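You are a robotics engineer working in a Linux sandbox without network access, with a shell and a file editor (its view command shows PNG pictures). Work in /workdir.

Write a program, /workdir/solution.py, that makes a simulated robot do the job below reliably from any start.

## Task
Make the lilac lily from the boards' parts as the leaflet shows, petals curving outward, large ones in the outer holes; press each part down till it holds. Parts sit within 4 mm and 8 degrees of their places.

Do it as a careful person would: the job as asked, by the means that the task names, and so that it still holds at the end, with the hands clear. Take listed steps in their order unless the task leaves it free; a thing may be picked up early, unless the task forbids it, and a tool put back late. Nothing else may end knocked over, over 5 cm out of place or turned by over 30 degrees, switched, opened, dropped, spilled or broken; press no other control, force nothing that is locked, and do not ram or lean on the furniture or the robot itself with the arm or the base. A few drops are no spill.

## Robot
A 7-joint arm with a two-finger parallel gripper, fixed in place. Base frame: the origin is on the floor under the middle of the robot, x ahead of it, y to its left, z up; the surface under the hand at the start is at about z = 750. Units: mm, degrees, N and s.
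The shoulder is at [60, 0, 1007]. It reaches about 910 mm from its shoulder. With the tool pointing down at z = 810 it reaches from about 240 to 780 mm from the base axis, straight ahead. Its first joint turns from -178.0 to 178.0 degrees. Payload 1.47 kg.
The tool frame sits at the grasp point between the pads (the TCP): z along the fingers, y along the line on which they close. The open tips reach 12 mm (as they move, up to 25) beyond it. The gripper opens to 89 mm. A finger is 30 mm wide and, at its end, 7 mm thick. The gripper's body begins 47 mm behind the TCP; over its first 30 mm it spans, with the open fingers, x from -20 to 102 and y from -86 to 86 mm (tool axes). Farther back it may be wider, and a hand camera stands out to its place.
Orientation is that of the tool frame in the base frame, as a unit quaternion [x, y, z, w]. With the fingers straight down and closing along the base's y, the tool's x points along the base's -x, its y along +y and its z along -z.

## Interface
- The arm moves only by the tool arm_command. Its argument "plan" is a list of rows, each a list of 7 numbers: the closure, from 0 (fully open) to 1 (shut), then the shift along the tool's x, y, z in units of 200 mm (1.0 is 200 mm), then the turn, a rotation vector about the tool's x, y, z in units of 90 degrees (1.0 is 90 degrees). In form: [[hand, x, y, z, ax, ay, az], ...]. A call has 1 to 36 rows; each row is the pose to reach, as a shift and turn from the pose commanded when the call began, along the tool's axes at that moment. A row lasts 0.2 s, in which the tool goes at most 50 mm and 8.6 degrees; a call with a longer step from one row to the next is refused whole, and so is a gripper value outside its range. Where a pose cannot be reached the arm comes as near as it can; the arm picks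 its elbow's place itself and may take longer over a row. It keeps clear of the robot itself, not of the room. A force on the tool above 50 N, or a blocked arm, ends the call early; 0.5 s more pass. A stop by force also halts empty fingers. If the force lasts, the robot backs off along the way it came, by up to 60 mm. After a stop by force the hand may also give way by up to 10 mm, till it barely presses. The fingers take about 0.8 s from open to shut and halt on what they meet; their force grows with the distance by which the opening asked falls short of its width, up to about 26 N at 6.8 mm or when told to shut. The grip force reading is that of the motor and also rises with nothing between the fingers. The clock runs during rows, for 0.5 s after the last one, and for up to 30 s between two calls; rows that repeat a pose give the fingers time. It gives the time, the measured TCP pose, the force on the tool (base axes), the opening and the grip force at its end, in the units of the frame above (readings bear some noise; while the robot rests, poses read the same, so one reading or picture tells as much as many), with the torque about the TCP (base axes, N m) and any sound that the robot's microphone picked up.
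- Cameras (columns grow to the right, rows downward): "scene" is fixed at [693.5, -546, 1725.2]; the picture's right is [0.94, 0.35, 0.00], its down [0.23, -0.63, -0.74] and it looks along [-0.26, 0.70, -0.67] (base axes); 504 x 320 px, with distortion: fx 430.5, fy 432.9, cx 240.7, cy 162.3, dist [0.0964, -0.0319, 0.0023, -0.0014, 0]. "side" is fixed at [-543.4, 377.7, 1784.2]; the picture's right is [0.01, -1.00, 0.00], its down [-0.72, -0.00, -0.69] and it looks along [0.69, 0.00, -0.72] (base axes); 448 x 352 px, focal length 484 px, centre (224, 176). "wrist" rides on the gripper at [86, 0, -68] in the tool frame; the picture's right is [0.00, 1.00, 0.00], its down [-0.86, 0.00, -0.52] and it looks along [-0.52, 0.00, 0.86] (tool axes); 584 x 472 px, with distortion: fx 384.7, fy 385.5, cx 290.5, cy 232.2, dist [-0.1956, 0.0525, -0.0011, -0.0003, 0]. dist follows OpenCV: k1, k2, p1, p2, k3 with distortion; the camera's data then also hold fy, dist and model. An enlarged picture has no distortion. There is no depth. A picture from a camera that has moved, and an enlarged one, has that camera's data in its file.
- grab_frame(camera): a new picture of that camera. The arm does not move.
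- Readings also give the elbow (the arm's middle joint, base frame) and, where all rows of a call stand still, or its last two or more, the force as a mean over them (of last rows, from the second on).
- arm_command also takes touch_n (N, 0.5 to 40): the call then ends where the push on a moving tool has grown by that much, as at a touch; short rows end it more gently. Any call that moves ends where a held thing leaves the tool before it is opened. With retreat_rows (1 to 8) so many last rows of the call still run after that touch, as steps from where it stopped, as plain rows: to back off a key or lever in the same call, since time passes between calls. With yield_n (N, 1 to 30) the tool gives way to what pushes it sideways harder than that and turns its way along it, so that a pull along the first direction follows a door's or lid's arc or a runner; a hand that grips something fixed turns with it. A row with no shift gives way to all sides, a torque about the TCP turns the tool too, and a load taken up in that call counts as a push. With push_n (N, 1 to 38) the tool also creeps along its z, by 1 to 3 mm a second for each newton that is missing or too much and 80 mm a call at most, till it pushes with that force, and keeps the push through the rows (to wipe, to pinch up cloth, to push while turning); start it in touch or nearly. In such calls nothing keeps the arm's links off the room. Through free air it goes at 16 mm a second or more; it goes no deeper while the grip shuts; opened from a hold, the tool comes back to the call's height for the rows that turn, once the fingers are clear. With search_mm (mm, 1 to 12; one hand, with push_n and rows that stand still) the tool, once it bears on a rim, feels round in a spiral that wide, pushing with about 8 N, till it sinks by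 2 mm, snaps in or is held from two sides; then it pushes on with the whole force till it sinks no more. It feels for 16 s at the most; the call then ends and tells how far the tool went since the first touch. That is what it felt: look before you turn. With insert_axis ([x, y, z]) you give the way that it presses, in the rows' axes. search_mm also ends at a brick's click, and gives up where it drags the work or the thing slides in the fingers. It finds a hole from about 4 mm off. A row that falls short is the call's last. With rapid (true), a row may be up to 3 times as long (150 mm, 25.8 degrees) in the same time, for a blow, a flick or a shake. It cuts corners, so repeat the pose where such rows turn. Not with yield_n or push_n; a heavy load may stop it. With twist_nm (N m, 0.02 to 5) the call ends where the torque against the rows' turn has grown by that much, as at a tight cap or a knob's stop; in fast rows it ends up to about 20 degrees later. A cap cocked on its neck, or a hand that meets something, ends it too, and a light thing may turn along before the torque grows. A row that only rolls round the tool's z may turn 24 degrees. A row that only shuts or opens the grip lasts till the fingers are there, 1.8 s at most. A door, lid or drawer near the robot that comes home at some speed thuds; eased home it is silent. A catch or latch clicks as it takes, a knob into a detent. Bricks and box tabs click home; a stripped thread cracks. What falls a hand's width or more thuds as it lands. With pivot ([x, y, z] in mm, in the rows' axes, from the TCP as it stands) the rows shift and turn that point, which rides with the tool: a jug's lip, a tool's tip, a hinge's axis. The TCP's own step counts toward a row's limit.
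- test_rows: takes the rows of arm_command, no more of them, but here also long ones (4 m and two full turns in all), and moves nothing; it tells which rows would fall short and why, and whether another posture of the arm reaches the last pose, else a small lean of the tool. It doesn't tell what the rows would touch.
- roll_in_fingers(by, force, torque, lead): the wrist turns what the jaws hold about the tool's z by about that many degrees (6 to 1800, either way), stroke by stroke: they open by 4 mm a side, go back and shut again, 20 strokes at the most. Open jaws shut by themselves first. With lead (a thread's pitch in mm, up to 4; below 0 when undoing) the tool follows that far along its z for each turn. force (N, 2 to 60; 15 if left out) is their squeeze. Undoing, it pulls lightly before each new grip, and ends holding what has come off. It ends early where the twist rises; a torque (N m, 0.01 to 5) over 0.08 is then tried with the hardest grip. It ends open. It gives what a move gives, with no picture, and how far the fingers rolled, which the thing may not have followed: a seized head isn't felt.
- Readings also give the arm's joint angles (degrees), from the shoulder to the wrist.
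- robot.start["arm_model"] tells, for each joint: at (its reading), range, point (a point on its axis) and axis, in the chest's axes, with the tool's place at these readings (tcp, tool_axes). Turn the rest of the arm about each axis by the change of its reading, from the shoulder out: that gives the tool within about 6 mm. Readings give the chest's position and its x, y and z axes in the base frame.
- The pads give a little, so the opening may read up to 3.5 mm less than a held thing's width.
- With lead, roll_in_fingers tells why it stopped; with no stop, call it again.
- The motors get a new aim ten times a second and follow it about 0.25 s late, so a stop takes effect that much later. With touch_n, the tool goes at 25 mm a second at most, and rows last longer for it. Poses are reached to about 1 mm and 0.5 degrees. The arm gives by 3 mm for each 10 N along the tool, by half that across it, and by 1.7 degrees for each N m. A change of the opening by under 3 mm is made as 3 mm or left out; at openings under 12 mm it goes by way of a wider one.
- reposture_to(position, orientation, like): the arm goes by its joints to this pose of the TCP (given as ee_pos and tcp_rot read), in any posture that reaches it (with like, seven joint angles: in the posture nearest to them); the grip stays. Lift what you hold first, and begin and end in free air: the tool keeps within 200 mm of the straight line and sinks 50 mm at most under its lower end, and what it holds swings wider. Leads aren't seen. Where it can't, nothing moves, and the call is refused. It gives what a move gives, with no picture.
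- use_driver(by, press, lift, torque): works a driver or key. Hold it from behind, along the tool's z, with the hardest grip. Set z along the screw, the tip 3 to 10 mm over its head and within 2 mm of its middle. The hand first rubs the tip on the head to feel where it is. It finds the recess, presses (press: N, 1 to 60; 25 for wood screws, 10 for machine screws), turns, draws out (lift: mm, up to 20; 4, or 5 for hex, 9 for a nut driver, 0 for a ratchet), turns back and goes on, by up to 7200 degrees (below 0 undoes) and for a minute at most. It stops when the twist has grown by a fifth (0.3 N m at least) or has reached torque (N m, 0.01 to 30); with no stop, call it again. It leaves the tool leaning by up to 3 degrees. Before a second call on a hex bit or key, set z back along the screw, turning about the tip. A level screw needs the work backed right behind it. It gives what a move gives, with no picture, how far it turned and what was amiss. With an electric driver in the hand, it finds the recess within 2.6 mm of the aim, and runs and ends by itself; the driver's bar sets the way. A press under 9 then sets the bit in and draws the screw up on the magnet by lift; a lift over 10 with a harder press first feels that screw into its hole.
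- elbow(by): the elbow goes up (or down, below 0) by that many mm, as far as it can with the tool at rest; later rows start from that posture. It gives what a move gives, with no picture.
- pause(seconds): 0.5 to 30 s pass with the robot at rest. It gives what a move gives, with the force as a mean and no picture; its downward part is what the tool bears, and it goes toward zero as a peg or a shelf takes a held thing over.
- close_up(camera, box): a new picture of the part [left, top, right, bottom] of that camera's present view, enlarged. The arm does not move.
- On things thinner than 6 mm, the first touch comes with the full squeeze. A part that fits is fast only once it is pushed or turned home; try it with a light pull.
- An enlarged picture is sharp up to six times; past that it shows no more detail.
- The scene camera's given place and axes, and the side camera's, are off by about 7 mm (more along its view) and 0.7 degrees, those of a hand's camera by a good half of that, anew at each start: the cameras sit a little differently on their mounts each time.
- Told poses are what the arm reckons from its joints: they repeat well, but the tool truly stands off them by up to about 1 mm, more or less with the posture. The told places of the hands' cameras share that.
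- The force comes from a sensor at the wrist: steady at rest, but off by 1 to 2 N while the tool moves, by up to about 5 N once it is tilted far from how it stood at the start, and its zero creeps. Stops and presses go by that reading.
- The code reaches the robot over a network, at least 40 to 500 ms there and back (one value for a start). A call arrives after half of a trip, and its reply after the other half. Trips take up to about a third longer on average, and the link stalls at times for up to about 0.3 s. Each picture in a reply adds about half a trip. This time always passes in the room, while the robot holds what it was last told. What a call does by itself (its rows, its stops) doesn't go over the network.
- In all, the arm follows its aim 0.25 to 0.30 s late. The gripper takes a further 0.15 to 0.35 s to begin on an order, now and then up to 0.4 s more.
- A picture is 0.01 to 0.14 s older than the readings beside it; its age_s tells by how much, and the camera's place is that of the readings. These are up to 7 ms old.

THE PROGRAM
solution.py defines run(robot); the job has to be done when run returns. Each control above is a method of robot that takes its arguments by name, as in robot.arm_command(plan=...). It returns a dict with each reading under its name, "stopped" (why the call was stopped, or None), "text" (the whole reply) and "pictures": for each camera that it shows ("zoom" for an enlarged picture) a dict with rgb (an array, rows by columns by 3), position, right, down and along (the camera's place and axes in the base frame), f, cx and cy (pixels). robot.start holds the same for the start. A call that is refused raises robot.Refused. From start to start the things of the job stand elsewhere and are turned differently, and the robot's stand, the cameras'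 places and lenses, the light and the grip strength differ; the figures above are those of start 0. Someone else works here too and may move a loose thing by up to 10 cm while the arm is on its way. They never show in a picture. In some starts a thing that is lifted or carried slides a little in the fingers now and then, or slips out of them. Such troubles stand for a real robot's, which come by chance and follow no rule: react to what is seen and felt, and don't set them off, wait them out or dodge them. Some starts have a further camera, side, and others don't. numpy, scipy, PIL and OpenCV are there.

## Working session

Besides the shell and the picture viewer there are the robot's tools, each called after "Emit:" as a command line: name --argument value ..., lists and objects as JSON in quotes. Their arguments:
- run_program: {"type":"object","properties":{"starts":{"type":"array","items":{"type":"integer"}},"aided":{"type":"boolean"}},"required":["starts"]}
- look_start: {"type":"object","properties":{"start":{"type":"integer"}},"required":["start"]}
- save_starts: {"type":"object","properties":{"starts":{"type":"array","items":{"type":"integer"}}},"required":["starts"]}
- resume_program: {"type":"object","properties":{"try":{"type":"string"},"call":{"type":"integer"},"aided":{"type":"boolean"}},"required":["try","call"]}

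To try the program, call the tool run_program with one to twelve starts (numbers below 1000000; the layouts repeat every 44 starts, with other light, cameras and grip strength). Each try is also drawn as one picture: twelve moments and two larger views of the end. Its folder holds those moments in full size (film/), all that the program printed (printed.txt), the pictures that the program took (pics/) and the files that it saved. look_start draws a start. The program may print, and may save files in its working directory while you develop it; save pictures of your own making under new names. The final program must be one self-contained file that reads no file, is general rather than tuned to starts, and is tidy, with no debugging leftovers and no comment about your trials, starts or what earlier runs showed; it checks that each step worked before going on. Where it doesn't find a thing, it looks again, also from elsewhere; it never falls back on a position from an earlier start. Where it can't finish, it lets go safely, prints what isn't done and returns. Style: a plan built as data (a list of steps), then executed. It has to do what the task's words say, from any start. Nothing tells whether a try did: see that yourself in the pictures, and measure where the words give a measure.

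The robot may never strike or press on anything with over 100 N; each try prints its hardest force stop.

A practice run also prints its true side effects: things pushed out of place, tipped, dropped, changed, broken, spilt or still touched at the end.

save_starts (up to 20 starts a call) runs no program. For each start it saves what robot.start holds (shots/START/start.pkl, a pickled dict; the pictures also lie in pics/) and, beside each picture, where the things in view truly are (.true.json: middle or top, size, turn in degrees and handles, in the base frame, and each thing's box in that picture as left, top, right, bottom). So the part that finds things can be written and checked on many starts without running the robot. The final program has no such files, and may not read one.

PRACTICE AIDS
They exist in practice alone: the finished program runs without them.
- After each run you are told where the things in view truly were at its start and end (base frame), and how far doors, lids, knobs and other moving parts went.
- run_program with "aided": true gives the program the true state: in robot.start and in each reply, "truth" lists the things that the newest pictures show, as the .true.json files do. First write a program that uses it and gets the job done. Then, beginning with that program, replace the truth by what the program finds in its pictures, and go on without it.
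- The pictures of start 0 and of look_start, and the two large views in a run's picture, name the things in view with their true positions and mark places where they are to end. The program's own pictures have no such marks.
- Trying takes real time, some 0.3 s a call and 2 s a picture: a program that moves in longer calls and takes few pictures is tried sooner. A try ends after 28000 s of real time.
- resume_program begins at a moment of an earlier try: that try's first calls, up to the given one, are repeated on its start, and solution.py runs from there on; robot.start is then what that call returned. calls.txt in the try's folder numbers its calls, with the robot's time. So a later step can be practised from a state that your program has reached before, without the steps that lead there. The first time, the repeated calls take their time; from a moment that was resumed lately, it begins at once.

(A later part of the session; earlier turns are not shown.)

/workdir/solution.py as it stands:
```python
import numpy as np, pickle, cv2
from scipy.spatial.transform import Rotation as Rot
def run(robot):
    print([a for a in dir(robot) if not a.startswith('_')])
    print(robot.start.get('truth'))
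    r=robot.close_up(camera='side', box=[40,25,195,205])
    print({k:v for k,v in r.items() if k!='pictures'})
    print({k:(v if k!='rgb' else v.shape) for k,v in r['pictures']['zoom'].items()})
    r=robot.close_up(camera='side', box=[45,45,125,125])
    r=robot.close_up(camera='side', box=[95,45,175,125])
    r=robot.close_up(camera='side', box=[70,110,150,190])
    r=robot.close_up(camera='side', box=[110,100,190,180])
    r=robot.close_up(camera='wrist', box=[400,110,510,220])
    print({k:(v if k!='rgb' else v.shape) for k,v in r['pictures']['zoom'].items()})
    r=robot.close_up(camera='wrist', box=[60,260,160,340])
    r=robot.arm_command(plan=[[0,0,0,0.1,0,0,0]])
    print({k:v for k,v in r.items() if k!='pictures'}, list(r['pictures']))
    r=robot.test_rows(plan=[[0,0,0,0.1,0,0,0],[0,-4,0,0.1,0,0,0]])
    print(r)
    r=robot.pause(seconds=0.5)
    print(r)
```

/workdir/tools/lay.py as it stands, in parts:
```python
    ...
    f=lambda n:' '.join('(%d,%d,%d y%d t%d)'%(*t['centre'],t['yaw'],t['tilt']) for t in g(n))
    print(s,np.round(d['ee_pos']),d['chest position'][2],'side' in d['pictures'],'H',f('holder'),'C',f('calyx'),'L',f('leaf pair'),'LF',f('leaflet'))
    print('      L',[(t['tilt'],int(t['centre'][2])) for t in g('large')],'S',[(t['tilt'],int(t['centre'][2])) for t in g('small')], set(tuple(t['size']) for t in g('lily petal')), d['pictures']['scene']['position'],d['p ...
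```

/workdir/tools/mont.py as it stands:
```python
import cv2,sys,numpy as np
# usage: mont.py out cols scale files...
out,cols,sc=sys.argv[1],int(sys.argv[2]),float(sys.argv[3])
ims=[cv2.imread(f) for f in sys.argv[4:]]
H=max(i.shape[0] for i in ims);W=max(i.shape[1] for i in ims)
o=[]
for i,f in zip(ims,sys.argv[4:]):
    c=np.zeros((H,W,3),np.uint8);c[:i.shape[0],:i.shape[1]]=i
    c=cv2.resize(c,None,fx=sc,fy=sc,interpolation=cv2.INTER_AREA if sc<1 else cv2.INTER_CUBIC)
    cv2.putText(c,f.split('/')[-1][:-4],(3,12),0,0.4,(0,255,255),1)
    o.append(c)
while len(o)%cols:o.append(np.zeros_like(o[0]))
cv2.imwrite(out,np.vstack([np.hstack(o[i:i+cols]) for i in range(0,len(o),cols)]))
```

View /workdir/view/m.png

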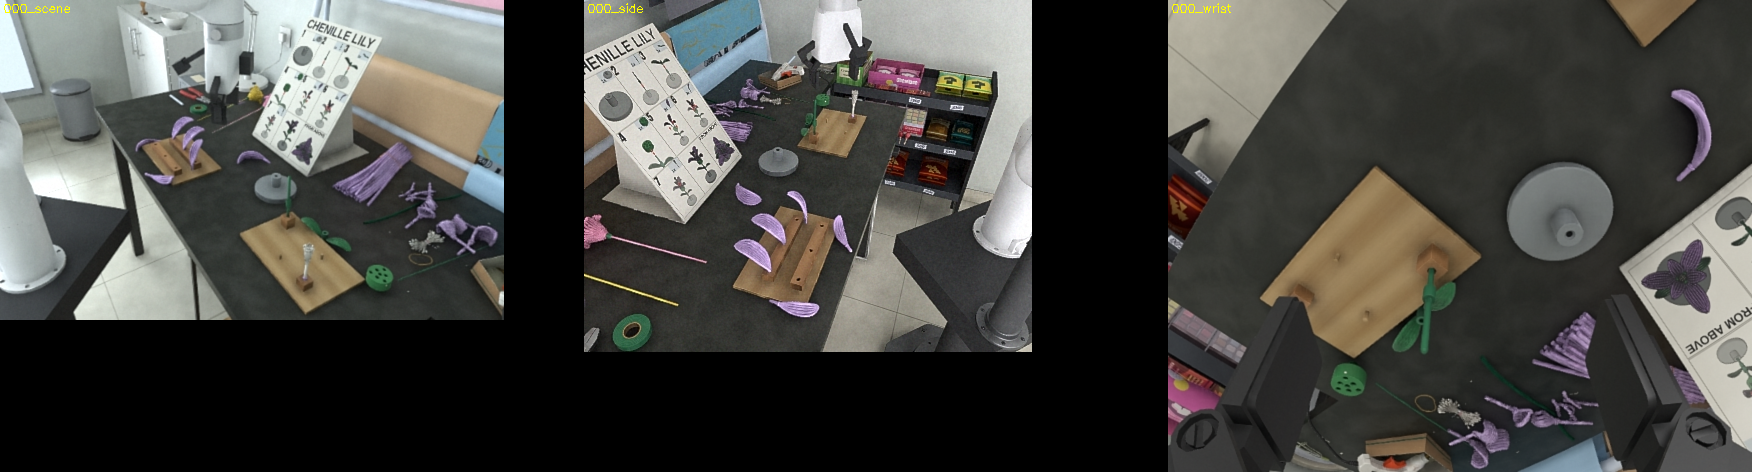

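```bash
cd /workdir; mkdir -p src exp; cat > exp/base.py <<'E'
import numpy as np, cv2, pickle, time
from scipy.spatial.transform import Rotation as Rot
np.set_printoptions(precision=2,suppress=True,linewidth=170)
def unit(v):
    v=np.asarray(v,float);return v/np.linalg.norm(v,axis=-1,keepdims=True)
def rot(axis,deg):
    a=np.radians(np.asarray(deg,float));c,s=np.cos(a),np.sin(a)
    R=np.zeros(a.shape+(3,3));i,j=(axis+1)%3,(axis+2)%3
    R[...,axis,axis]=1;R[...,i,i]=c;R[...,j,j]=c;R[...,i,j]=-s;R[...,j,i]=s
    return R
S0=np.array([60.,0,1007]);U=np.array([52.5,0,293]);V=np.array([-77.5,0,342.5]);Wv=np.array([-76,0,246.8])
LIM=np.array([[-175.0, 175.0], [-116.0, 118.0], [-175.0, 175.0], [-3.0, 181.0], [-175.0, 175.0], [-95.0, 178.0], [-175.0, 175.0]])
def fk(q):
    q=np.asarray(q,float)
    R3=rot(2,q[...,0])@rot(1,q[...,1])@rot(2,q[...,2]);E=S0+R3@U
    R4=R3@rot(1,q[...,3]);W=E+R4@V
    R6=R4@rot(2,q[...,4])@rot(1,q[...,5])
    return W+R6@Wv,R6@rot(2,q[...,6]+180),E,W
def wrap(a):return (a+180)%360-180
def ik(p,R,step=5):
    q7=np.arange(-170,171,step,dtype=float)
    R6=R@rot(2,-180-q7);w=p-R6@Wv-S0
    c=((w**2).sum(1)-U@U-V@V)/(2*np.sqrt((U@U)*(V@V)))
    ok=abs(c)<1;q7,R6,w,c=q7[ok],R6[ok],w[ok],c[ok]
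    q4=np.degrees(np.arccos(c)+np.arctan2(U[0],U[2])-np.arctan2(V[0],V[2]))
    w4=rot(1,-q4)@U+V;w6=np.einsum('nji,nj->ni',R6,w)
    k=w4[:,2]/np.hypot(w6[:,0],w6[:,2]);out=[]
    for s in (1,-1):
        q6=wrap(np.degrees(s*np.arccos(np.clip(k,-1,1))-np.arctan2(w6[:,0],w6[:,2])))
        w5=np.einsum('nij,nj->ni',rot(1,q6),w6)
        q5=wrap(np.degrees(np.arctan2(0,w4[:,0])-np.arctan2(w5[:,1],w5[:,0])))
        R3=R6@rot(1,-q6)@rot(2,-q5)@rot(1,-q4)
        for t in (1,-1):
            q2=t*np.degrees(np.arccos(np.clip(R3[:,2,2],-1,1)))
            q1=np.degrees(np.arctan2(t*R3[:,1,2],t*R3[:,0,2]));q3=np.degrees(np.arctan2(t*R3[:,2,1],-t*R3[:,2,0]))
            out.append(np.c_[q1,q2,q3,q4,q5,q6,q7][abs(k)<1])
    q=np.vstack(out)
    return q[((q>LIM[:,0]+4)&(q<LIM[:,1]-4)).all(1)]
CAMP=np.array([86.5,0,-68]);CAMR=np.array([[0,1,0],[-.856,0,-.517],[-.517,0,.856]]).T
CAMR=Rot.from_matrix(CAMR).as_matrix()
class Arm:
    def __init__(s,robot):
        s.r=robot;s.grip=0.;s.log=[];s.take(robot.start);s.n=0
        if robot.start['gripper_width']<80: s.grip=1.
    def take(s,r):
        if 'ee_pos' in r:
            s.last=r;s.p=np.array(r['ee_pos']);s.R=Rot.from_quat(r['tcp_rot']).as_matrix();s.q=np.array(r['joint angles'])
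        return r
    def show(s,tag=''):
        r=s.last
        ex={k:v for k,v in r.items() if k not in ('text','truth','pictures','time_s','ee_pos','tcp_rot','ft_force','wrist_torque','gripper_width','gripper_force','joint angles','elbow','chest position','chest axes',"joints allow a turn about the tool's z of") and v is not None}
        print(tag,r['time_s'],r['ee_pos'],'F',r['ft_force'],'M',r['wrist_torque'],'w',r['gripper_width'],r['gripper_force'],ex)
    def go(s,p,R=None,grip=None,v=45,w=8,hold=0,**kw):
        R=s.R if R is None else R
        if grip is not None:s.grip=grip
        d=s.R.T@(np.asarray(p,float)-s.p);rv=Rot.from_matrix(s.R.T@R).as_rotvec(degrees=True)
        n=int(max(1,np.ceil(np.linalg.norm(d)/v),np.ceil(np.linalg.norm(rv)/w)))
        rows=[[s.grip,*(d*min(i,n)/n/200),*(rv*min(i,n)/n/90)] for i in range(1,n+1+hold)]
        r=s.take(s.r.arm_command(plan=[[float(x) for x in r] for r in rows[:36]],**kw))
        if n>36 and not r['stopped']:return s.go(p,R,None,v,w,hold,**kw)
        return r
    def hand(s,g,n=1,**kw):
        s.grip=g;return s.take(s.r.arm_command(plan=[[g,0,0,0,0,0,0]]*n,**kw))
    def best(s,p,R):
        q=ik(p,R)
        if not len(q):return None,1e9
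        _,_,E,W=fk(q)
        m=np.minimum(q-LIM[:,0],LIM[:,1]-q).min(1)
        c=np.linalg.norm(q-s.q,axis=1)+5*np.maximum(0,25-m)+np.maximum(0,1150-E[:,2])+3*np.maximum(0,900-W[:,2])
        return q[c.argmin()],c.min()
    def jump(s,p,R):
        q,c=s.best(p,R)
        if q is None: print('no ik');return False
        t=time.time()
        try:s.take(s.r.reposture_to(position=[float(x) for x in p],orientation=Rot.from_matrix(R).as_quat().tolist(),like=q.tolist()))
        except s.r.Refused as e:
            print('refused',e,s.q,q);return False
        print('jump',s.last['time_s'],'real %.1f'%(time.time()-t),'dp',s.p-p,'dq',s.q-q,s.last['stopped'])
        return True
    def keep(s,r,tag):
        pic=list(r['pictures'].values())[0];s.n+=1
        s.log.append(dict(pic,tag=tag,p=s.p,R=s.R,q=s.q,w=s.last['gripper_width'],truth=r.get('truth')));return pic
    def frame(s,cam,tag=''):return s.keep(s.r.grab_frame(camera=cam),tag)
    def zoom(s,cam,X,rad,tag=''):
        c=dict(s.cams[cam])
        if cam=='wrist':
            Rc=s.R@CAMR;c.update(position=s.p+s.R@CAMP,right=Rc[:,0],down=Rc[:,1],along=Rc[:,2])
        x=np.array([c['right'],c['down'],c['along']])@(X-c['position'])
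        u=x[:2]/x[2];r2=u@u;k=c.get('dist',np.zeros(5));u=u*(1+k[0]*r2+k[1]*r2*r2)*c['f']+[c['cx'],c['cy']];h=rad*c['f']/x[2]
        H,W=c['rgb'].shape[:2]
        box=[max(0,u[0]-h),max(0,u[1]-h),min(W,u[0]+h),min(H,u[1]+h)]
        try:return s.keep(s.r.close_up(camera=cam,box=[int(round(b)) for b in box]),tag)
        except s.r.Refused as e:print('zoom refused',e,box)
    def save(s):pickle.dump(s.log,open('log.pkl','wb'))
def look_pose(X,az,el,dist,roll):
    d=np.array([np.cos(np.radians(az))*np.cos(np.radians(el)),np.sin(np.radians(az))*np.cos(np.radians(el)),np.sin(np.radians(el))])
    z=-d;x=np.array([-np.sin(np.radians(az)),np.cos(np.radians(az)),0]);Rc=np.c_[x,np.cross(z,x),z]@rot(2,roll)
    R=Rc@CAMR.T;return X+d*dist-R@CAMP,R
def thing(r,n,i=0):return [t for t in r['truth'] if n in t['name']][i]
def look(a,X,az,el,dist,zmin=880):
    lf=thing(a.r.start,'leaflet');Rl=rot(2,lf['yaw']);best=None
    for roll in range(0,360,20):
        p,R=look_pose(X,az,el,dist,roll)
        pts=p+np.array([[0,50,15],[0,-50,15],[0,90,-60],[0,-90,-60],[110,0,-70],[-50,0,-150],[50,0,-150],[0,0,-300]])@R.T
        l=(pts-lf['centre'])@Rl
        if pts[:,2].min()<zmin or ((abs(l[:,0])<190)&(l[:,1]>-180+.55*(pts[:,2]-750))&(pts[:,2]<1150)).any():continue
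        q,c=a.best(p,R)
        if q is not None and (best is None or c<best[0]):best=(c,p,R)
    if best is None:print('no view',az,el);return False
    _,p,R=best
    if a.p[2]<1020:a.go([*a.p[:2],1020])
    if not a.jump(np.array([*p[:2],max(p[2],1020)]),R):return False
    a.go(p,R,hold=1);return True
E
cat > exp/e1.py <<'E'
def run(robot):
    a=Arm(robot);a.cams=robot.start['pictures'];t0=time.time()
    c=a.cams['scene']
    # gripper portraits
    p=c['position']+620*unit(c['along']-.12*c['down']);print(p)
    h=unit(np.r_[c['along'][:2],0]);v=unit(p-c['position'])
    z=unit(np.cross(v,c['right']));x=-v;R=np.c_[x,np.cross(z,x),z]
    for roll in (180,90,0):
        if a.jump(p,R@rot(2,roll)):
            for g in ((0,.7,1) if roll==180 else (1,)):
                a.hand(g);a.show('g%s'%g)
                a.zoom('scene',a.p-a.R[:,2]*40,80,'grip');
            a.zoom('scene',a.p-a.R[:,2]*120,190,'grip')
    for g in (1,.9,.8,.6,.4,.2,0):
        a.hand(g);a.show('g%s'%g)
        if g in (1,.8,.4):a.frame('wrist','fing')
    print(time.time()-t0)
    lf=thing(robot.start,'leaflet');Rl=rot(2,lf['yaw']);X=np.array(lf['centre'])+Rl@[0,-30,-20]
    p,R=look_pose(X,lf['yaw']-90,40,380,0)
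    if a.jump(p,R):
        a.frame('wrist','leaflet')
        for i in range(3):
            for j in range(3):
                a.zoom('wrist',X+Rl@[(j-1)*88,(1-i)*55,(1-i)*95],60,'leaflet')
    print(time.time()-t0)
    a.save()
E
cat exp/base.py exp/e1.py > solution.py
```

```text
(no output)
```

Emit:
run_program --starts '[24]' --aided true

```text
start 24: the program ran to its end; ended at 47 s after 37 calls; force stops 0; side effects: none; picture: runs/004_start24/film.png
truly, at the start (base frame, mm): iron stem holder middle [511.0, 370.0, 775.0], turned -87.0 degrees; green leaf pair middle [649.0, 221.0, 762.0], turned -34.0 degrees; large lily petal middle [185.0, 545.0, 796.0], turned -44.0 degrees; large lily petal middle [239.0, 493.0, 796.0], turned -44.0 degrees; large lily petal middle [425.0, 484.0, 757.0], turned 118.0 degrees; small lily petal middle [87.0, 501.0, 753.0], turned 147.0 degrees; small lily petal middle [277.0, 412.0, 802.0], turned -27.0 degrees; small lily petal middle [193.0, 335.0, 770.0], turned 82.0 degrees; taped lily stem middle [560.0, 237.0, 828.0], turned -45.0 degrees; green lily calyx middle [757.0, 113.0, 769.0], turned -151.0 degrees; white lily stamen bunch middle [619.0, 74.0, 811.0], turned -45.0 degrees; stem board middle [597.0, 152.0, 768.0], turned -45.0 degrees; petal board middle [206.0, 458.0, 763.0], turned -44.0 degrees; lily leaflet middle [569.0, 638.0, 926.0], turned -44.0 degrees
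truly, at the end (base frame, mm): iron stem holder middle [511.0, 370.0, 775.0], turned -87.0 degrees; green leaf pair middle [649.0, 221.0, 762.0], turned -34.0 degrees; large lily petal middle [185.0, 545.0, 796.0], turned -44.0 degrees; large lily petal middle [239.0, 493.0, 796.0], turned -44.0 degrees; large lily petal middle [425.0, 484.0, 757.0], turned 118.0 degrees; small lily petal middle [87.0, 501.0, 753.0], turned 147.0 degrees; small lily petal middle [277.0, 412.0, 802.0], turned -27.0 degrees; small lily petal middle [193.0, 335.0, 770.0], turned 82.0 degrees; taped lily stem middle [560.0, 237.0, 828.0], turned -45.0 degrees; green lily calyx middle [757.0, 113.0, 769.0], turned -151.0 degrees; white lily stamen bunch middle [619.0, 74.0, 811.0], turned -45.0 degrees; lily leaflet middle [569.0, 638.0, 926.0], turned -44.0 degrees; petal board middle [206.0, 458.0, 763.0], turned -44.0 degrees
[ 489.93   78.56 1115.92]
jump 2.2 real 2.5 dp [-0.03 -0.56 -0.02] dq [ 1.2   0.15 -1.18 -0.2  -0.05  0.19  0.  ] None
g0 3.4 [490.1, 78.3, 1115.7] F [0.1, 0.0, 0.1] M [0.0, 0.02, 0.0] w 88.8 0.0 {'mean force': [0.07, 0.06, 0.14]}
g0.7 6.0 [490.1, 78.3, 1115.7] F [0.0, -0.1, 0.1] M [0.01, 0.01, 0.0] w 26.4 0.0 {'mean force': [0.09, 0.06, 0.14]}
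g1 8.3 [490.1, 78.3, 1115.7] F [0.1, 0.1, 0.1] M [-0.01, 0.02, 0.0] w 0.0 23.4 {'mean force': [0.07, 0.07, 0.14]}
jump 12.7 real 4.3 dp [ 0.47 -0.26 -0.42] dq [ 0.76  1.22  0.07  0.03 -0.84  0.7   0.5 ] None
g1 13.9 [490.3, 78.6, 1115.5] F [0.2, 0.0, -0.1] M [-0.01, 0.02, 0.01] w 0.0 22.5 {'mean force': [0.07, -0.12, -0.21]}
jump 20.5 real 5.9 dp [ 0.37  0.04 -0.12] dq [ 1.15  2.03  0.5   0.08 -1.65 -0.7   1.3 ] None
g1 21.7 [490.3, 78.4, 1115.7] F [0.1, 0.2, -0.1] M [-0.03, 0.02, 0.0] w 0.0 22.5 {'mean force': [0.06, 0.12, -0.09]}
g1 24.2 [490.3, 78.4, 1115.7] F [0.1, 0.2, 0.0] M [-0.04, 0.0, 0.0] w 0.0 22.5 {'mean force': [0.06, 0.11, -0.12]}
g0.9 26.4 [490.4, 78.1, 1116.0] F [-0.1, 0.1, 0.2] M [0.0, -0.01, 0.0] w 10.0 0.2 {'mean force': [0.0, 0.07, 0.11]}
g0.8 28.0 [490.4, 78.1, 1115.9] F [0.0, 0.1, 0.2] M [-0.01, 0.0, 0.0] w 18.0 0.1 {'mean force': [-0.04, 0.06, 0.24]}
g0.6 30.4 [490.4, 78.1, 1115.9] F [-0.1, 0.1, 0.3] M [-0.01, -0.01, 0.01] w 36.0 0.1 {'mean force': [-0.05, 0.09, 0.23]}
g0.4 32.0 [490.4, 78.1, 1115.9] F [0.0, 0.2, 0.3] M [-0.01, 0.01, 0.0] w 52.8 0.0 {'mean force': [-0.03, 0.08, 0.23]}
g0.2 34.5 [490.4, 78.1, 1115.9] F [0.0, 0.0, 0.2] M [0.0, 0.0, 0.0] w 70.8 0.1 {'mean force': [-0.05, 0.07, 0.24]}
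g0 36.3 [490.4, 78.1, 1115.9] F [-0.1, 0.2, 0.3] M [-0.02, 0.0, 0.0] w 88.8 0.0 {'mean force': [-0.03, 0.06, 0.24]}
50.7570743560791
jump 40.2 real 4.2 dp [-0.25 -0.06 -0.21] dq [ 0.36  1.81  0.62  0.07  1.34  0.51 -2.6 ] None
69.39147424697876
```

```bash
cd /workdir; d=$(ls -d runs/* | tail -1); ls $d $d/pics; cat $d/printed.txt
```

```text
runs/004_start24:
calls.txt
film
film.png
log.pkl
pics
printed.txt
solution.py

runs/004_start24/pics:
000_scene.json
000_scene.png
000_side.json
000_side.png
000_wrist.json
000_wrist.png
003_zoom.json
003_zoom.png
006_zoom.json
006_zoom.png
008_zoom.json
008_zoom.png
009_zoom.json
009_zoom.png
013_zoom.json
013_zoom.png
014_zoom.json
014_zoom.png
018_zoom.json
018_zoom.png
019_zoom.json
019_zoom.png
021_wrist.json
021_wrist.png
025_wrist.json
025_wrist.png
029_wrist.json
029_wrist.png
034_wrist.json
034_wrist.png
035_zoom.json
035_zoom.png
036_zoom.json
036_zoom.png
037_zoom.json
037_zoom.png
038_zoom.json
038_zoom.png
039_zoom.json
039_zoom.png
040_zoom.json
040_zoom.png
041_zoom.json
041_zoom.png
043_zoom.json
043_zoom.png
044_zoom.json
044_zoom.png
[ 489.93   78.56 1115.92]
jump 2.2 real 2.5 dp [-0.03 -0.56 -0.02] dq [ 1.2   0.15 -1.18 -0.2  -0.05  0.19  0.  ] None
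g0 3.4 [490.1, 78.3, 1115.7] F [0.1, 0.0, 0.1] M [0.0, 0.02, 0.0] w 88.8 0.0 {'mean force': [0.07, 0.06, 0.14]}
g0.7 6.0 [490.1, 78.3, 1115.7] F [0.0, -0.1, 0.1] M [0.01, 0.01, 0.0] w 26.4 0.0 {'mean force': [0.09, 0.06, 0.14]}
g1 8.3 [490.1, 78.3, 1115.7] F [0.1, 0.1, 0.1] M [-0.01, 0.02, 0.0] w 0.0 23.4 {'mean force': [0.07, 0.07, 0.14]}
jump 12.7 real 4.3 dp [ 0.47 -0.26 -0.42] dq [ 0.76  1.22  0.07  0.03 -0.84  0.7   0.5 ] None
g1 13.9 [490.3, 78.6, 1115.5] F [0.2, 0.0, -0.1] M [-0.01, 0.02, 0.01] w 0.0 22.5 {'mean force': [0.07, -0.12, -0.21]}
jump 20.5 real 5.9 dp [ 0.37  0.04 -0.12] dq [ 1.15  2.03  0.5   0.08 -1.65 -0.7   1.3 ] None
g1 21.7 [490.3, 78.4, 1115.7] F [0.1, 0.2, -0.1] M [-0.03, 0.02, 0.0] w 0.0 22.5 {'mean force': [0.06, 0.12, -0.09]}
g1 24.2 [490.3, 78.4, 1115.7] F [0.1, 0.2, 0.0] M [-0.04, 0.0, 0.0] w 0.0 22.5 {'mean force': [0.06, 0.11, -0.12]}
g0.9 26.4 [490.4, 78.1, 1116.0] F [-0.1, 0.1, 0.2] M [0.0, -0.01, 0.0] w 10.0 0.2 {'mean force': [0.0, 0.07, 0.11]}
g0.8 28.0 [490.4, 78.1, 1115.9] F [0.0, 0.1, 0.2] M [-0.01, 0.0, 0.0] w 18.0 0.1 {'mean force': [-0.04, 0.06, 0.24]}
g0.6 30.4 [490.4, 78.1, 1115.9] F [-0.1, 0.1, 0.3] M [-0.01, -0.01, 0.01] w 36.0 0.1 {'mean force': [-0.05, 0.09, 0.23]}
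g0.4 32.0 [490.4, 78.1, 1115.9] F [0.0, 0.2, 0.3] M [-0.01, 0.01, 0.0] w 52.8 0.0 {'mean force': [-0.03, 0.08, 0.23]}
g0.2 34.5 [490.4, 78.1, 1115.9] F [0.0, 0.0, 0.2] M [0.0, 0.0, 0.0] w 70.8 0.1 {'mean force': [-0.05, 0.07, 0.24]}
g0 36.3 [490.4, 78.1, 1115.9] F [-0.1, 0.2, 0.3] M [-0.02, 0.0, 0.0] w 88.8 0.0 {'mean force': [-0.03, 0.06, 0.24]}
50.7570743560791
jump 40.2 real 4.2 dp [-0.25 -0.06 -0.21] dq [ 0.36  1.81  0.62  0.07  1.34  0.51 -2.6 ] None
69.39147424697876
```

```bash
cd /workdir; d=runs/004_start24/pics; python3 tools/mont.py view/m.png 3 1 $d/00[3-9]_zoom.png $d/01*_zoom.png $d/021_wrist.png;  python3 tools/mont.py view/m2.png 3 1 $d/03[5-9]_zoom.png $d/04*_zoom.png
```

```text
(no output)
```

View /workdir/view/m.png

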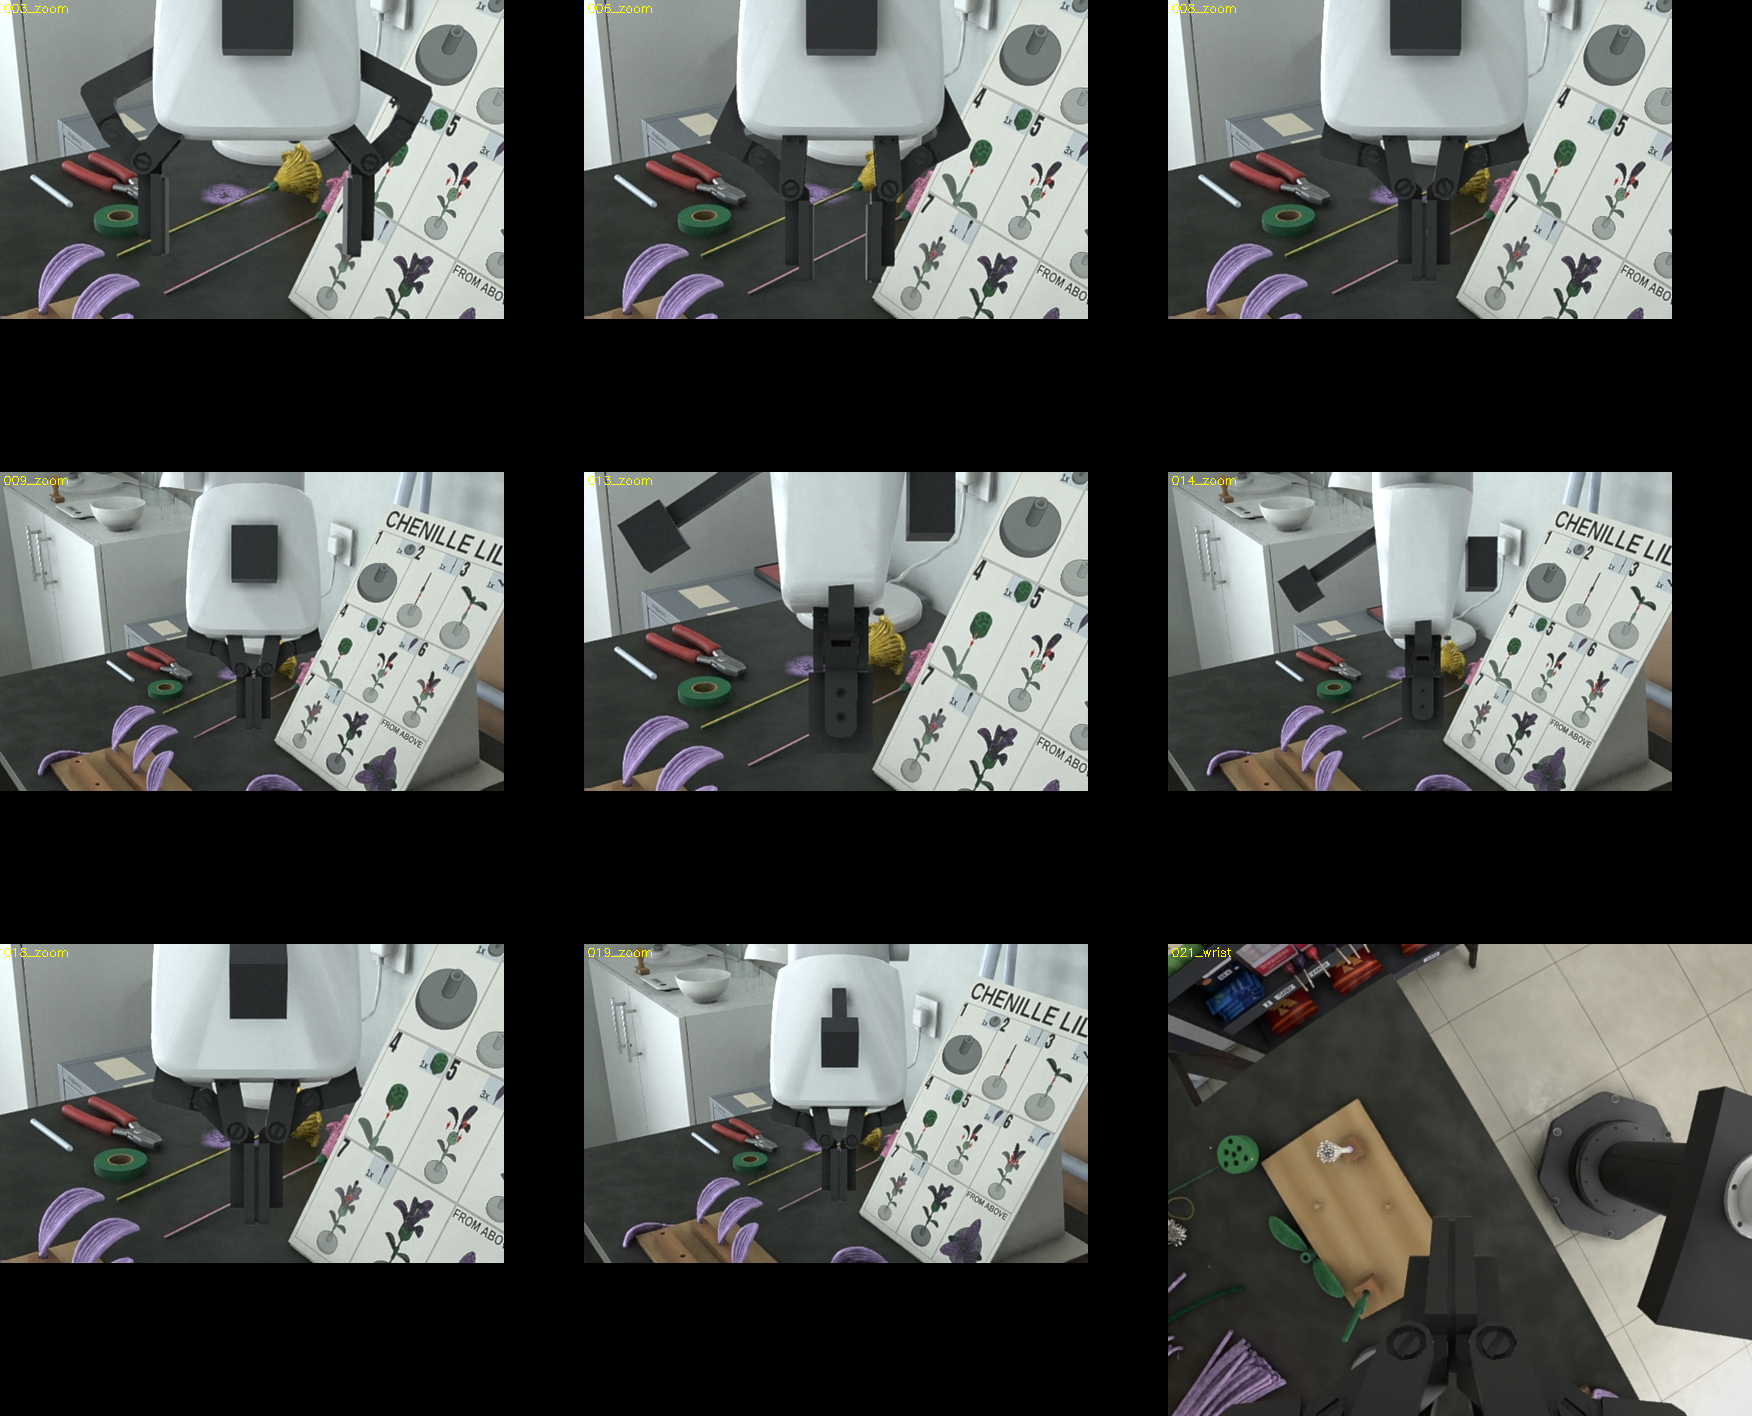

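View /workdir/view/m2.png

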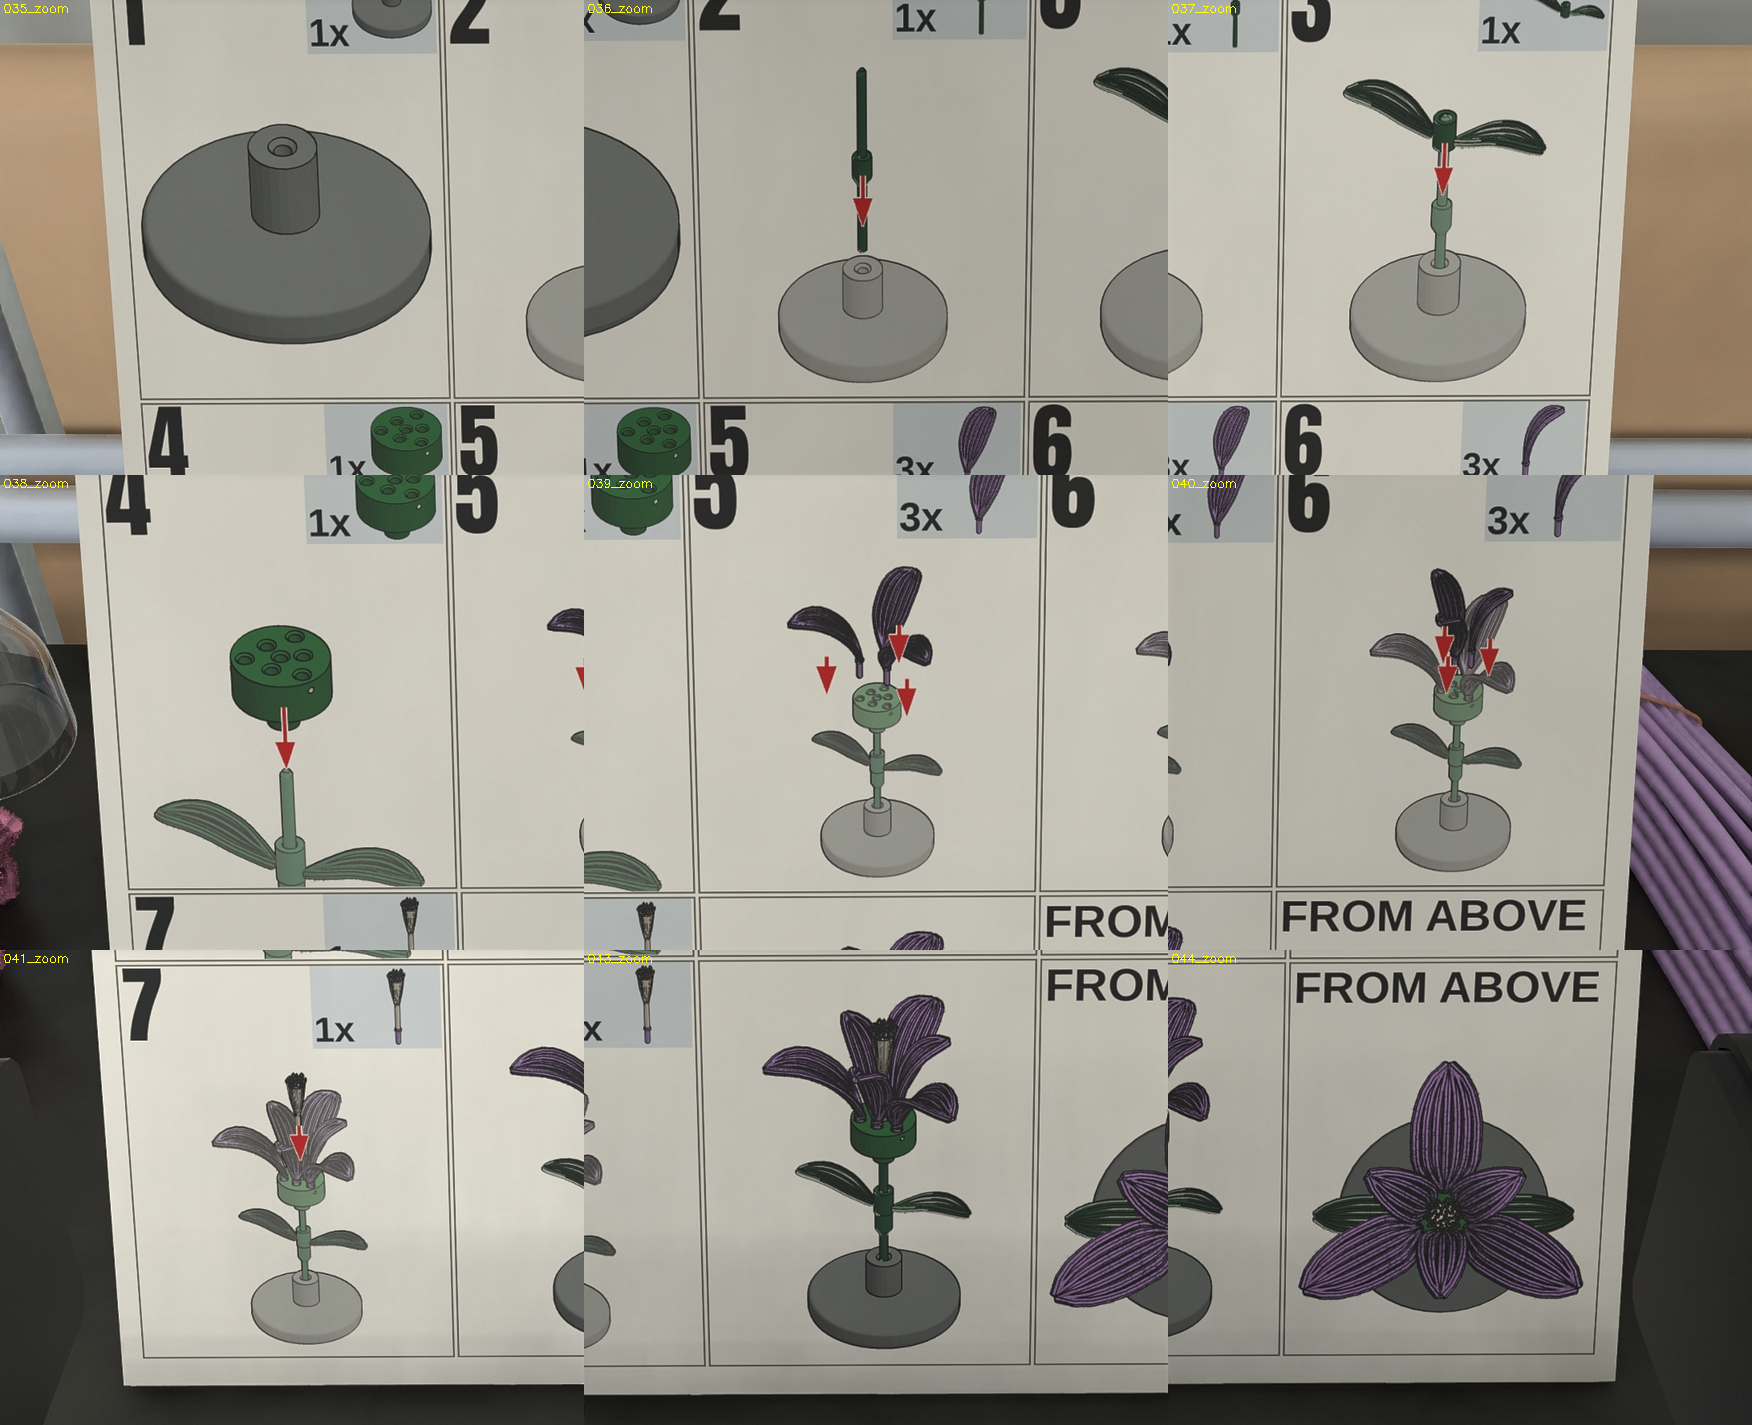

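```bash
cd /workdir
cat > exp/e2.py <<'E'
def run(robot):
    a=Arm(robot);a.cams=robot.start['pictures'];T=robot.start['truth']
    P=[(t['name'][0]+str(i),np.array(t['centre'])) for i,t in enumerate(T) if 'lily petal' in t['name']]
    for az,el,d in ((0,88,330),(-135,45,330),(-45,35,330),(135,40,330),(45,50,330),(-90,30,350),(180,30,350)):
        if look(a,np.array([220,450,780.]),az,el,d,860):
            a.frame('wrist','pb')
            for n,X in P:a.zoom('wrist',X,58,n)
    Q=[(n,np.array(thing(robot.start,n)['centre']),r) for n,r in (('holder',65),('taped',75),('leaf pair',75),('calyx',35),('stamen',60))]
    for az,el,d in ((0,88,380),(-135,50,380),(-45,50,380),(135,50,400),(-100,35,400),(180,30,400),(45,65,400)):
        if look(a,np.array([620,210,790.]),az,el,d,915):
            a.frame('wrist','sb')
            for n,X,r in Q:a.zoom('wrist',X,r,n)
    a.save()
E
cat exp/base.py exp/e2.py > solution.py
```

```text
(no output)
```

Emit:
run_program --starts '[24]' --aided true

```text
start 24: the program ran to its end; ended at 127 s after 119 calls; force stops 0; side effects: none; picture: runs/005_start24/film.png
truly, at the start (base frame, mm): iron stem holder middle [511.0, 370.0, 775.0], turned -87.0 degrees; green leaf pair middle [649.0, 221.0, 762.0], turned -34.0 degrees; large lily petal middle [185.0, 545.0, 796.0], turned -44.0 degrees; large lily petal middle [239.0, 493.0, 796.0], turned -44.0 degrees; large lily petal middle [425.0, 484.0, 757.0], turned 118.0 degrees; small lily petal middle [87.0, 501.0, 753.0], turned 147.0 degrees; small lily petal middle [277.0, 412.0, 802.0], turned -27.0 degrees; small lily petal middle [193.0, 335.0, 770.0], turned 82.0 degrees; taped lily stem middle [560.0, 237.0, 828.0], turned -45.0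 degrees; green lily calyx middle [757.0, 113.0, 769.0], turned -151.0 degrees; white lily stamen bunch middle [619.0, 74.0, 811.0], turned -45.0 degrees; stem board middle [597.0, 152.0, 768.0], turned -45.0 degrees; petal board middle [206.0, 458.0, 763.0], turned -44.0 degrees; lily leaflet middle [569.0, 638.0, 926.0], turned -44.0 degrees
truly, at the end (base frame, mm): iron stem holder middle [511.0, 370.0, 775.0], turned -87.0 degrees; green leaf pair middle [649.0, 221.0, 762.0], turned -34.0 degrees; large lily petal middle [185.0, 545.0, 796.0], turned -44.0 degrees; large lily petal middle [239.0, 493.0, 796.0], turned -44.0 degrees; large lily petal middle [425.0, 484.0, 757.0], turned 118.0 degrees; small lily petal middle [87.0, 501.0, 753.0], turned 147.0 degrees; small lily petal middle [277.0, 412.0, 802.0], turned -27.0 degrees; small lily petal middle [193.0, 335.0, 770.0], turned 82.0 degrees; taped lily stem middle [560.0, 237.0, 828.0], turned -45.0 degrees; green lily calyx middle [757.0, 113.0, 769.0], turned -151.0 degrees; white lily stamen bunch middle [619.0, 74.0, 811.0], turned -45.0 degrees; stem board middle [597.0, 152.0, 768.0], turned -45.0 degrees; white stamen bunch middle [867.0, 263.0, 757.0], turned -45.0 degrees; tan rubber band middle [850.0, 213.0, 751.0]; green pipe cleaner middle [854.0, 385.0, 753.0]; small lilac petal middle [853.0, 342.0, 763.0], turned -45.0 degrees
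truly, parts that move: glue gun switch turns from -12 (shut) to 12 (open) degrees: 12 at the start, 12 to 12 on the way, 12 at the end; glue gun trigger turns from 0 (shut) to 22 (open) degrees: -0 at the start, -0 to -0 on the way, -0 at the end
jump 1.6 real 1.8 dp [-0.19  0.4   0.1 ] dq [-3.    0.03  3.64  0.03 -0.91 -0.34  0.6 ] None
jump 11.0 real 2.1 dp [ 0.52 -0.13  0.  ] dq [-2.42  0.05  2.25  0.05  0.41 -0.21 -0.6 ] None
jump 22.4 real 2.9 dp [ 0.59 -0.33  0.5 ] dq [-0.63  0.2   0.33 -0.12  0.42  0.44 -0.5 ] None
jump 33.1 real 2.3 dp [-0.6   0.01 -0.3 ] dq [-2.61 -0.08  3.39 -0.19 -1.11  0.42  0.6 ] None
jump 42.8 real 2.0 dp [ 0.18  0.29 -0.1 ] dq [-1.68 -0.05  2.32 -0.06 -0.75 -0.22  0.5 ] None
jump 55.7 real 5.5 dp [0.52 0.05 0.3 ] dq [ 0.4   0.05 -0.23 -0.13 -0.17 -0.16  0.2 ] None
refused it found no way there; nothing moved [ 15.4 -28.7   2.3 144.2  46.7  86.7 140.1] [ 73.08 -25.47  39.56 140.05 -40.52  53.33   0.  ]
jump 66.8 real 2.0 dp [-0.1  -0.2  -0.14] dq [-0.39  0.19  0.34 -0.39  0.08  0.32 -0.2 ] None
jump 74.6 real 2.6 dp [0.05 0.34 0.16] dq [-0.48 -0.11  0.43  0.18  0.16 -0.4   0.1 ] None
jump 83.2 real 3.1 dp [0.16 0.15 0.16] dq [ 0.54  0.02 -1.04 -0.28  0.64  0.15 -0.4 ] None
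jump 91.5 real 3.3 dp [-0.75  0.21  0.19] dq [-3.08 -0.55  2.88  0.31  0.86 -0.75 -0.3 ] None
jump 99.9 real 3.6 dp [ 0.11 -0.42  0.1 ] dq [ 3.99 -0.   -3.81 -0.03 -1.   -0.36  1.  ] None
jump 110.0 real 4.6 dp [-0.37 -0.    0.  ] dq [-7.16  0.19  6.54 -0.24  1.17  0.18 -1.  ] None
jump 121.1 real 4.0 dp [ 0.25 -0.06  0.32] dq [ 0.83 -0.67 -0.35  1.61 -0.27 -0.94 -0.4 ] None
```

```bash
cd /workdir; cat > tools/tagm.py <<'E'
import pickle,sys,cv2,numpy as np
# tagm.py log out cols scale tag[:i,j] ...
L=pickle.load(open(sys.argv[1],'rb'));out,cols,sc=sys.argv[2],int(sys.argv[3]),float(sys.argv[4])
o=[]
for t in sys.argv[5:]:
    t,*ix=t.split(':');P=[(i,p) for i,p in enumerate(L) if p['tag']==t]
    if ix:P=[P[int(i)] for i in ix[0].split(',')]
    for i,p in P:
        c=np.zeros((480,590,3),np.uint8);im=p['rgb'][:480,:590,::-1];c[:im.shape[0],:im.shape[1]]=im
        c=cv2.resize(c,None,fx=sc,fy=sc,interpolation=cv2.INTER_AREA);cv2.putText(c,f'{t} {i}',(3,12),0,0.4,(0,255,255),1);o.append(c)
while len(o)%cols:o.append(np.zeros_like(o[0]))
cv2.imwrite(out,np.vstack([np.hstack(o[i:i+cols]) for i in range(0,len(o),cols)]))
E
python3 - <<'E'
import pickle,numpy as np
np.set_printoptions(precision=3,suppress=True,linewidth=170)
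L=pickle.load(open('/workdir/runs/005_start24/log.pkl','rb'))
print([p['tag'] for p in L][:8])
for p in L:
    if p['tag'] in('pb','sb') or p is L[1] or p is L[2] or p is L[3] or p is L[6]: print(p['tag'],p['R'].T@(p['position']-p['p']),p['R'].T@p['along'],p['position'],p['along'])
E
python3 tools/tagm.py runs/005_start24/log.pkl view/m2.png 4 .75 holder:0,5 taped:3,5 "leaf pair:0,2,4,6" calyx:0,5 stamen:1,4
```

```text
['pb', 'l2', 'l3', 'l4', 's5', 's6', 's7', 'pb']
pb [ 86.804  -0.74  -67.854] [-0.519  0.     0.855] [ 232.   448.1 1110.2] [-0.037  0.004 -0.999]
l2 [ 86.775  -0.64  -67.992] [-0.519  0.     0.855] [ 232.1  448.2 1110.3] [-0.037  0.004 -0.999]
l3 [ 86.72   -0.64  -67.908] [-0.519  0.     0.855] [ 232.1  448.2 1110.2] [-0.037  0.004 -0.999]
l4 [ 86.72   -0.64  -67.908] [-0.519  0.     0.855] [ 232.1  448.2 1110.2] [-0.037  0.004 -0.999]
s7 [ 86.72   -0.64  -67.908] [-0.519  0.     0.855] [ 232.1  448.2 1110.2] [-0.037  0.004 -0.999]
pb [ 87.368  -0.458 -67.412] [-0.518  0.002  0.855] [  54.8  284.3 1013.3] [ 0.495  0.503 -0.709]
pb [ 86.489   0.017 -68.757] [-0.518  0.001  0.855] [410.5 257.5 969.2] [-0.578  0.577 -0.577]
pb [ 85.647  -0.028 -67.199] [-0.517 -0.     0.856] [ 42.6 628.  992.3] [ 0.54  -0.542 -0.643]
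pb [ 85.754   0.168 -68.456] [-0.516  0.001  0.856] [ 369.3  599.  1033. ] [-0.448 -0.458 -0.768]
pb [ 86.953  -0.397 -68.354] [-0.517  0.     0.856] [219.7 146.8 954.8] [-0.     0.865 -0.502]
sb [ 87.537  -0.133 -67.511] [-0.519  0.     0.855] [ 634.2  209.1 1169.9] [-0.038  0.002 -0.999]
sb [ 86.962  -0.591 -67.905] [-0.517  0.002  0.856] [ 448.3   36.1 1081.5] [ 0.45   0.455 -0.769]
sb [ 86.886   0.186 -68.257] [-0.517  0.002  0.856] [ 793.3   37.  1081.2] [-0.456  0.452 -0.767]
sb [ 85.837   0.619 -67.522] [-0.517  0.001  0.856] [ 440.   391.  1096.3] [ 0.454 -0.451 -0.768]
sb [ 87.264  -0.485 -67.968] [-0.519  0.001  0.855] [ 563.1 -112.5 1019.3] [ 0.143  0.806 -0.574]
sb [ 86.076  -0.81  -68.025] [-0.517 -0.     0.856] [274.7 208.9 990.2] [ 0.866  0.005 -0.501]
sb [ 86.359   1.117 -68.144] [-0.516  0.     0.857] [ 740.4  328.8 1151.7] [-0.304 -0.299 -0.904]
```

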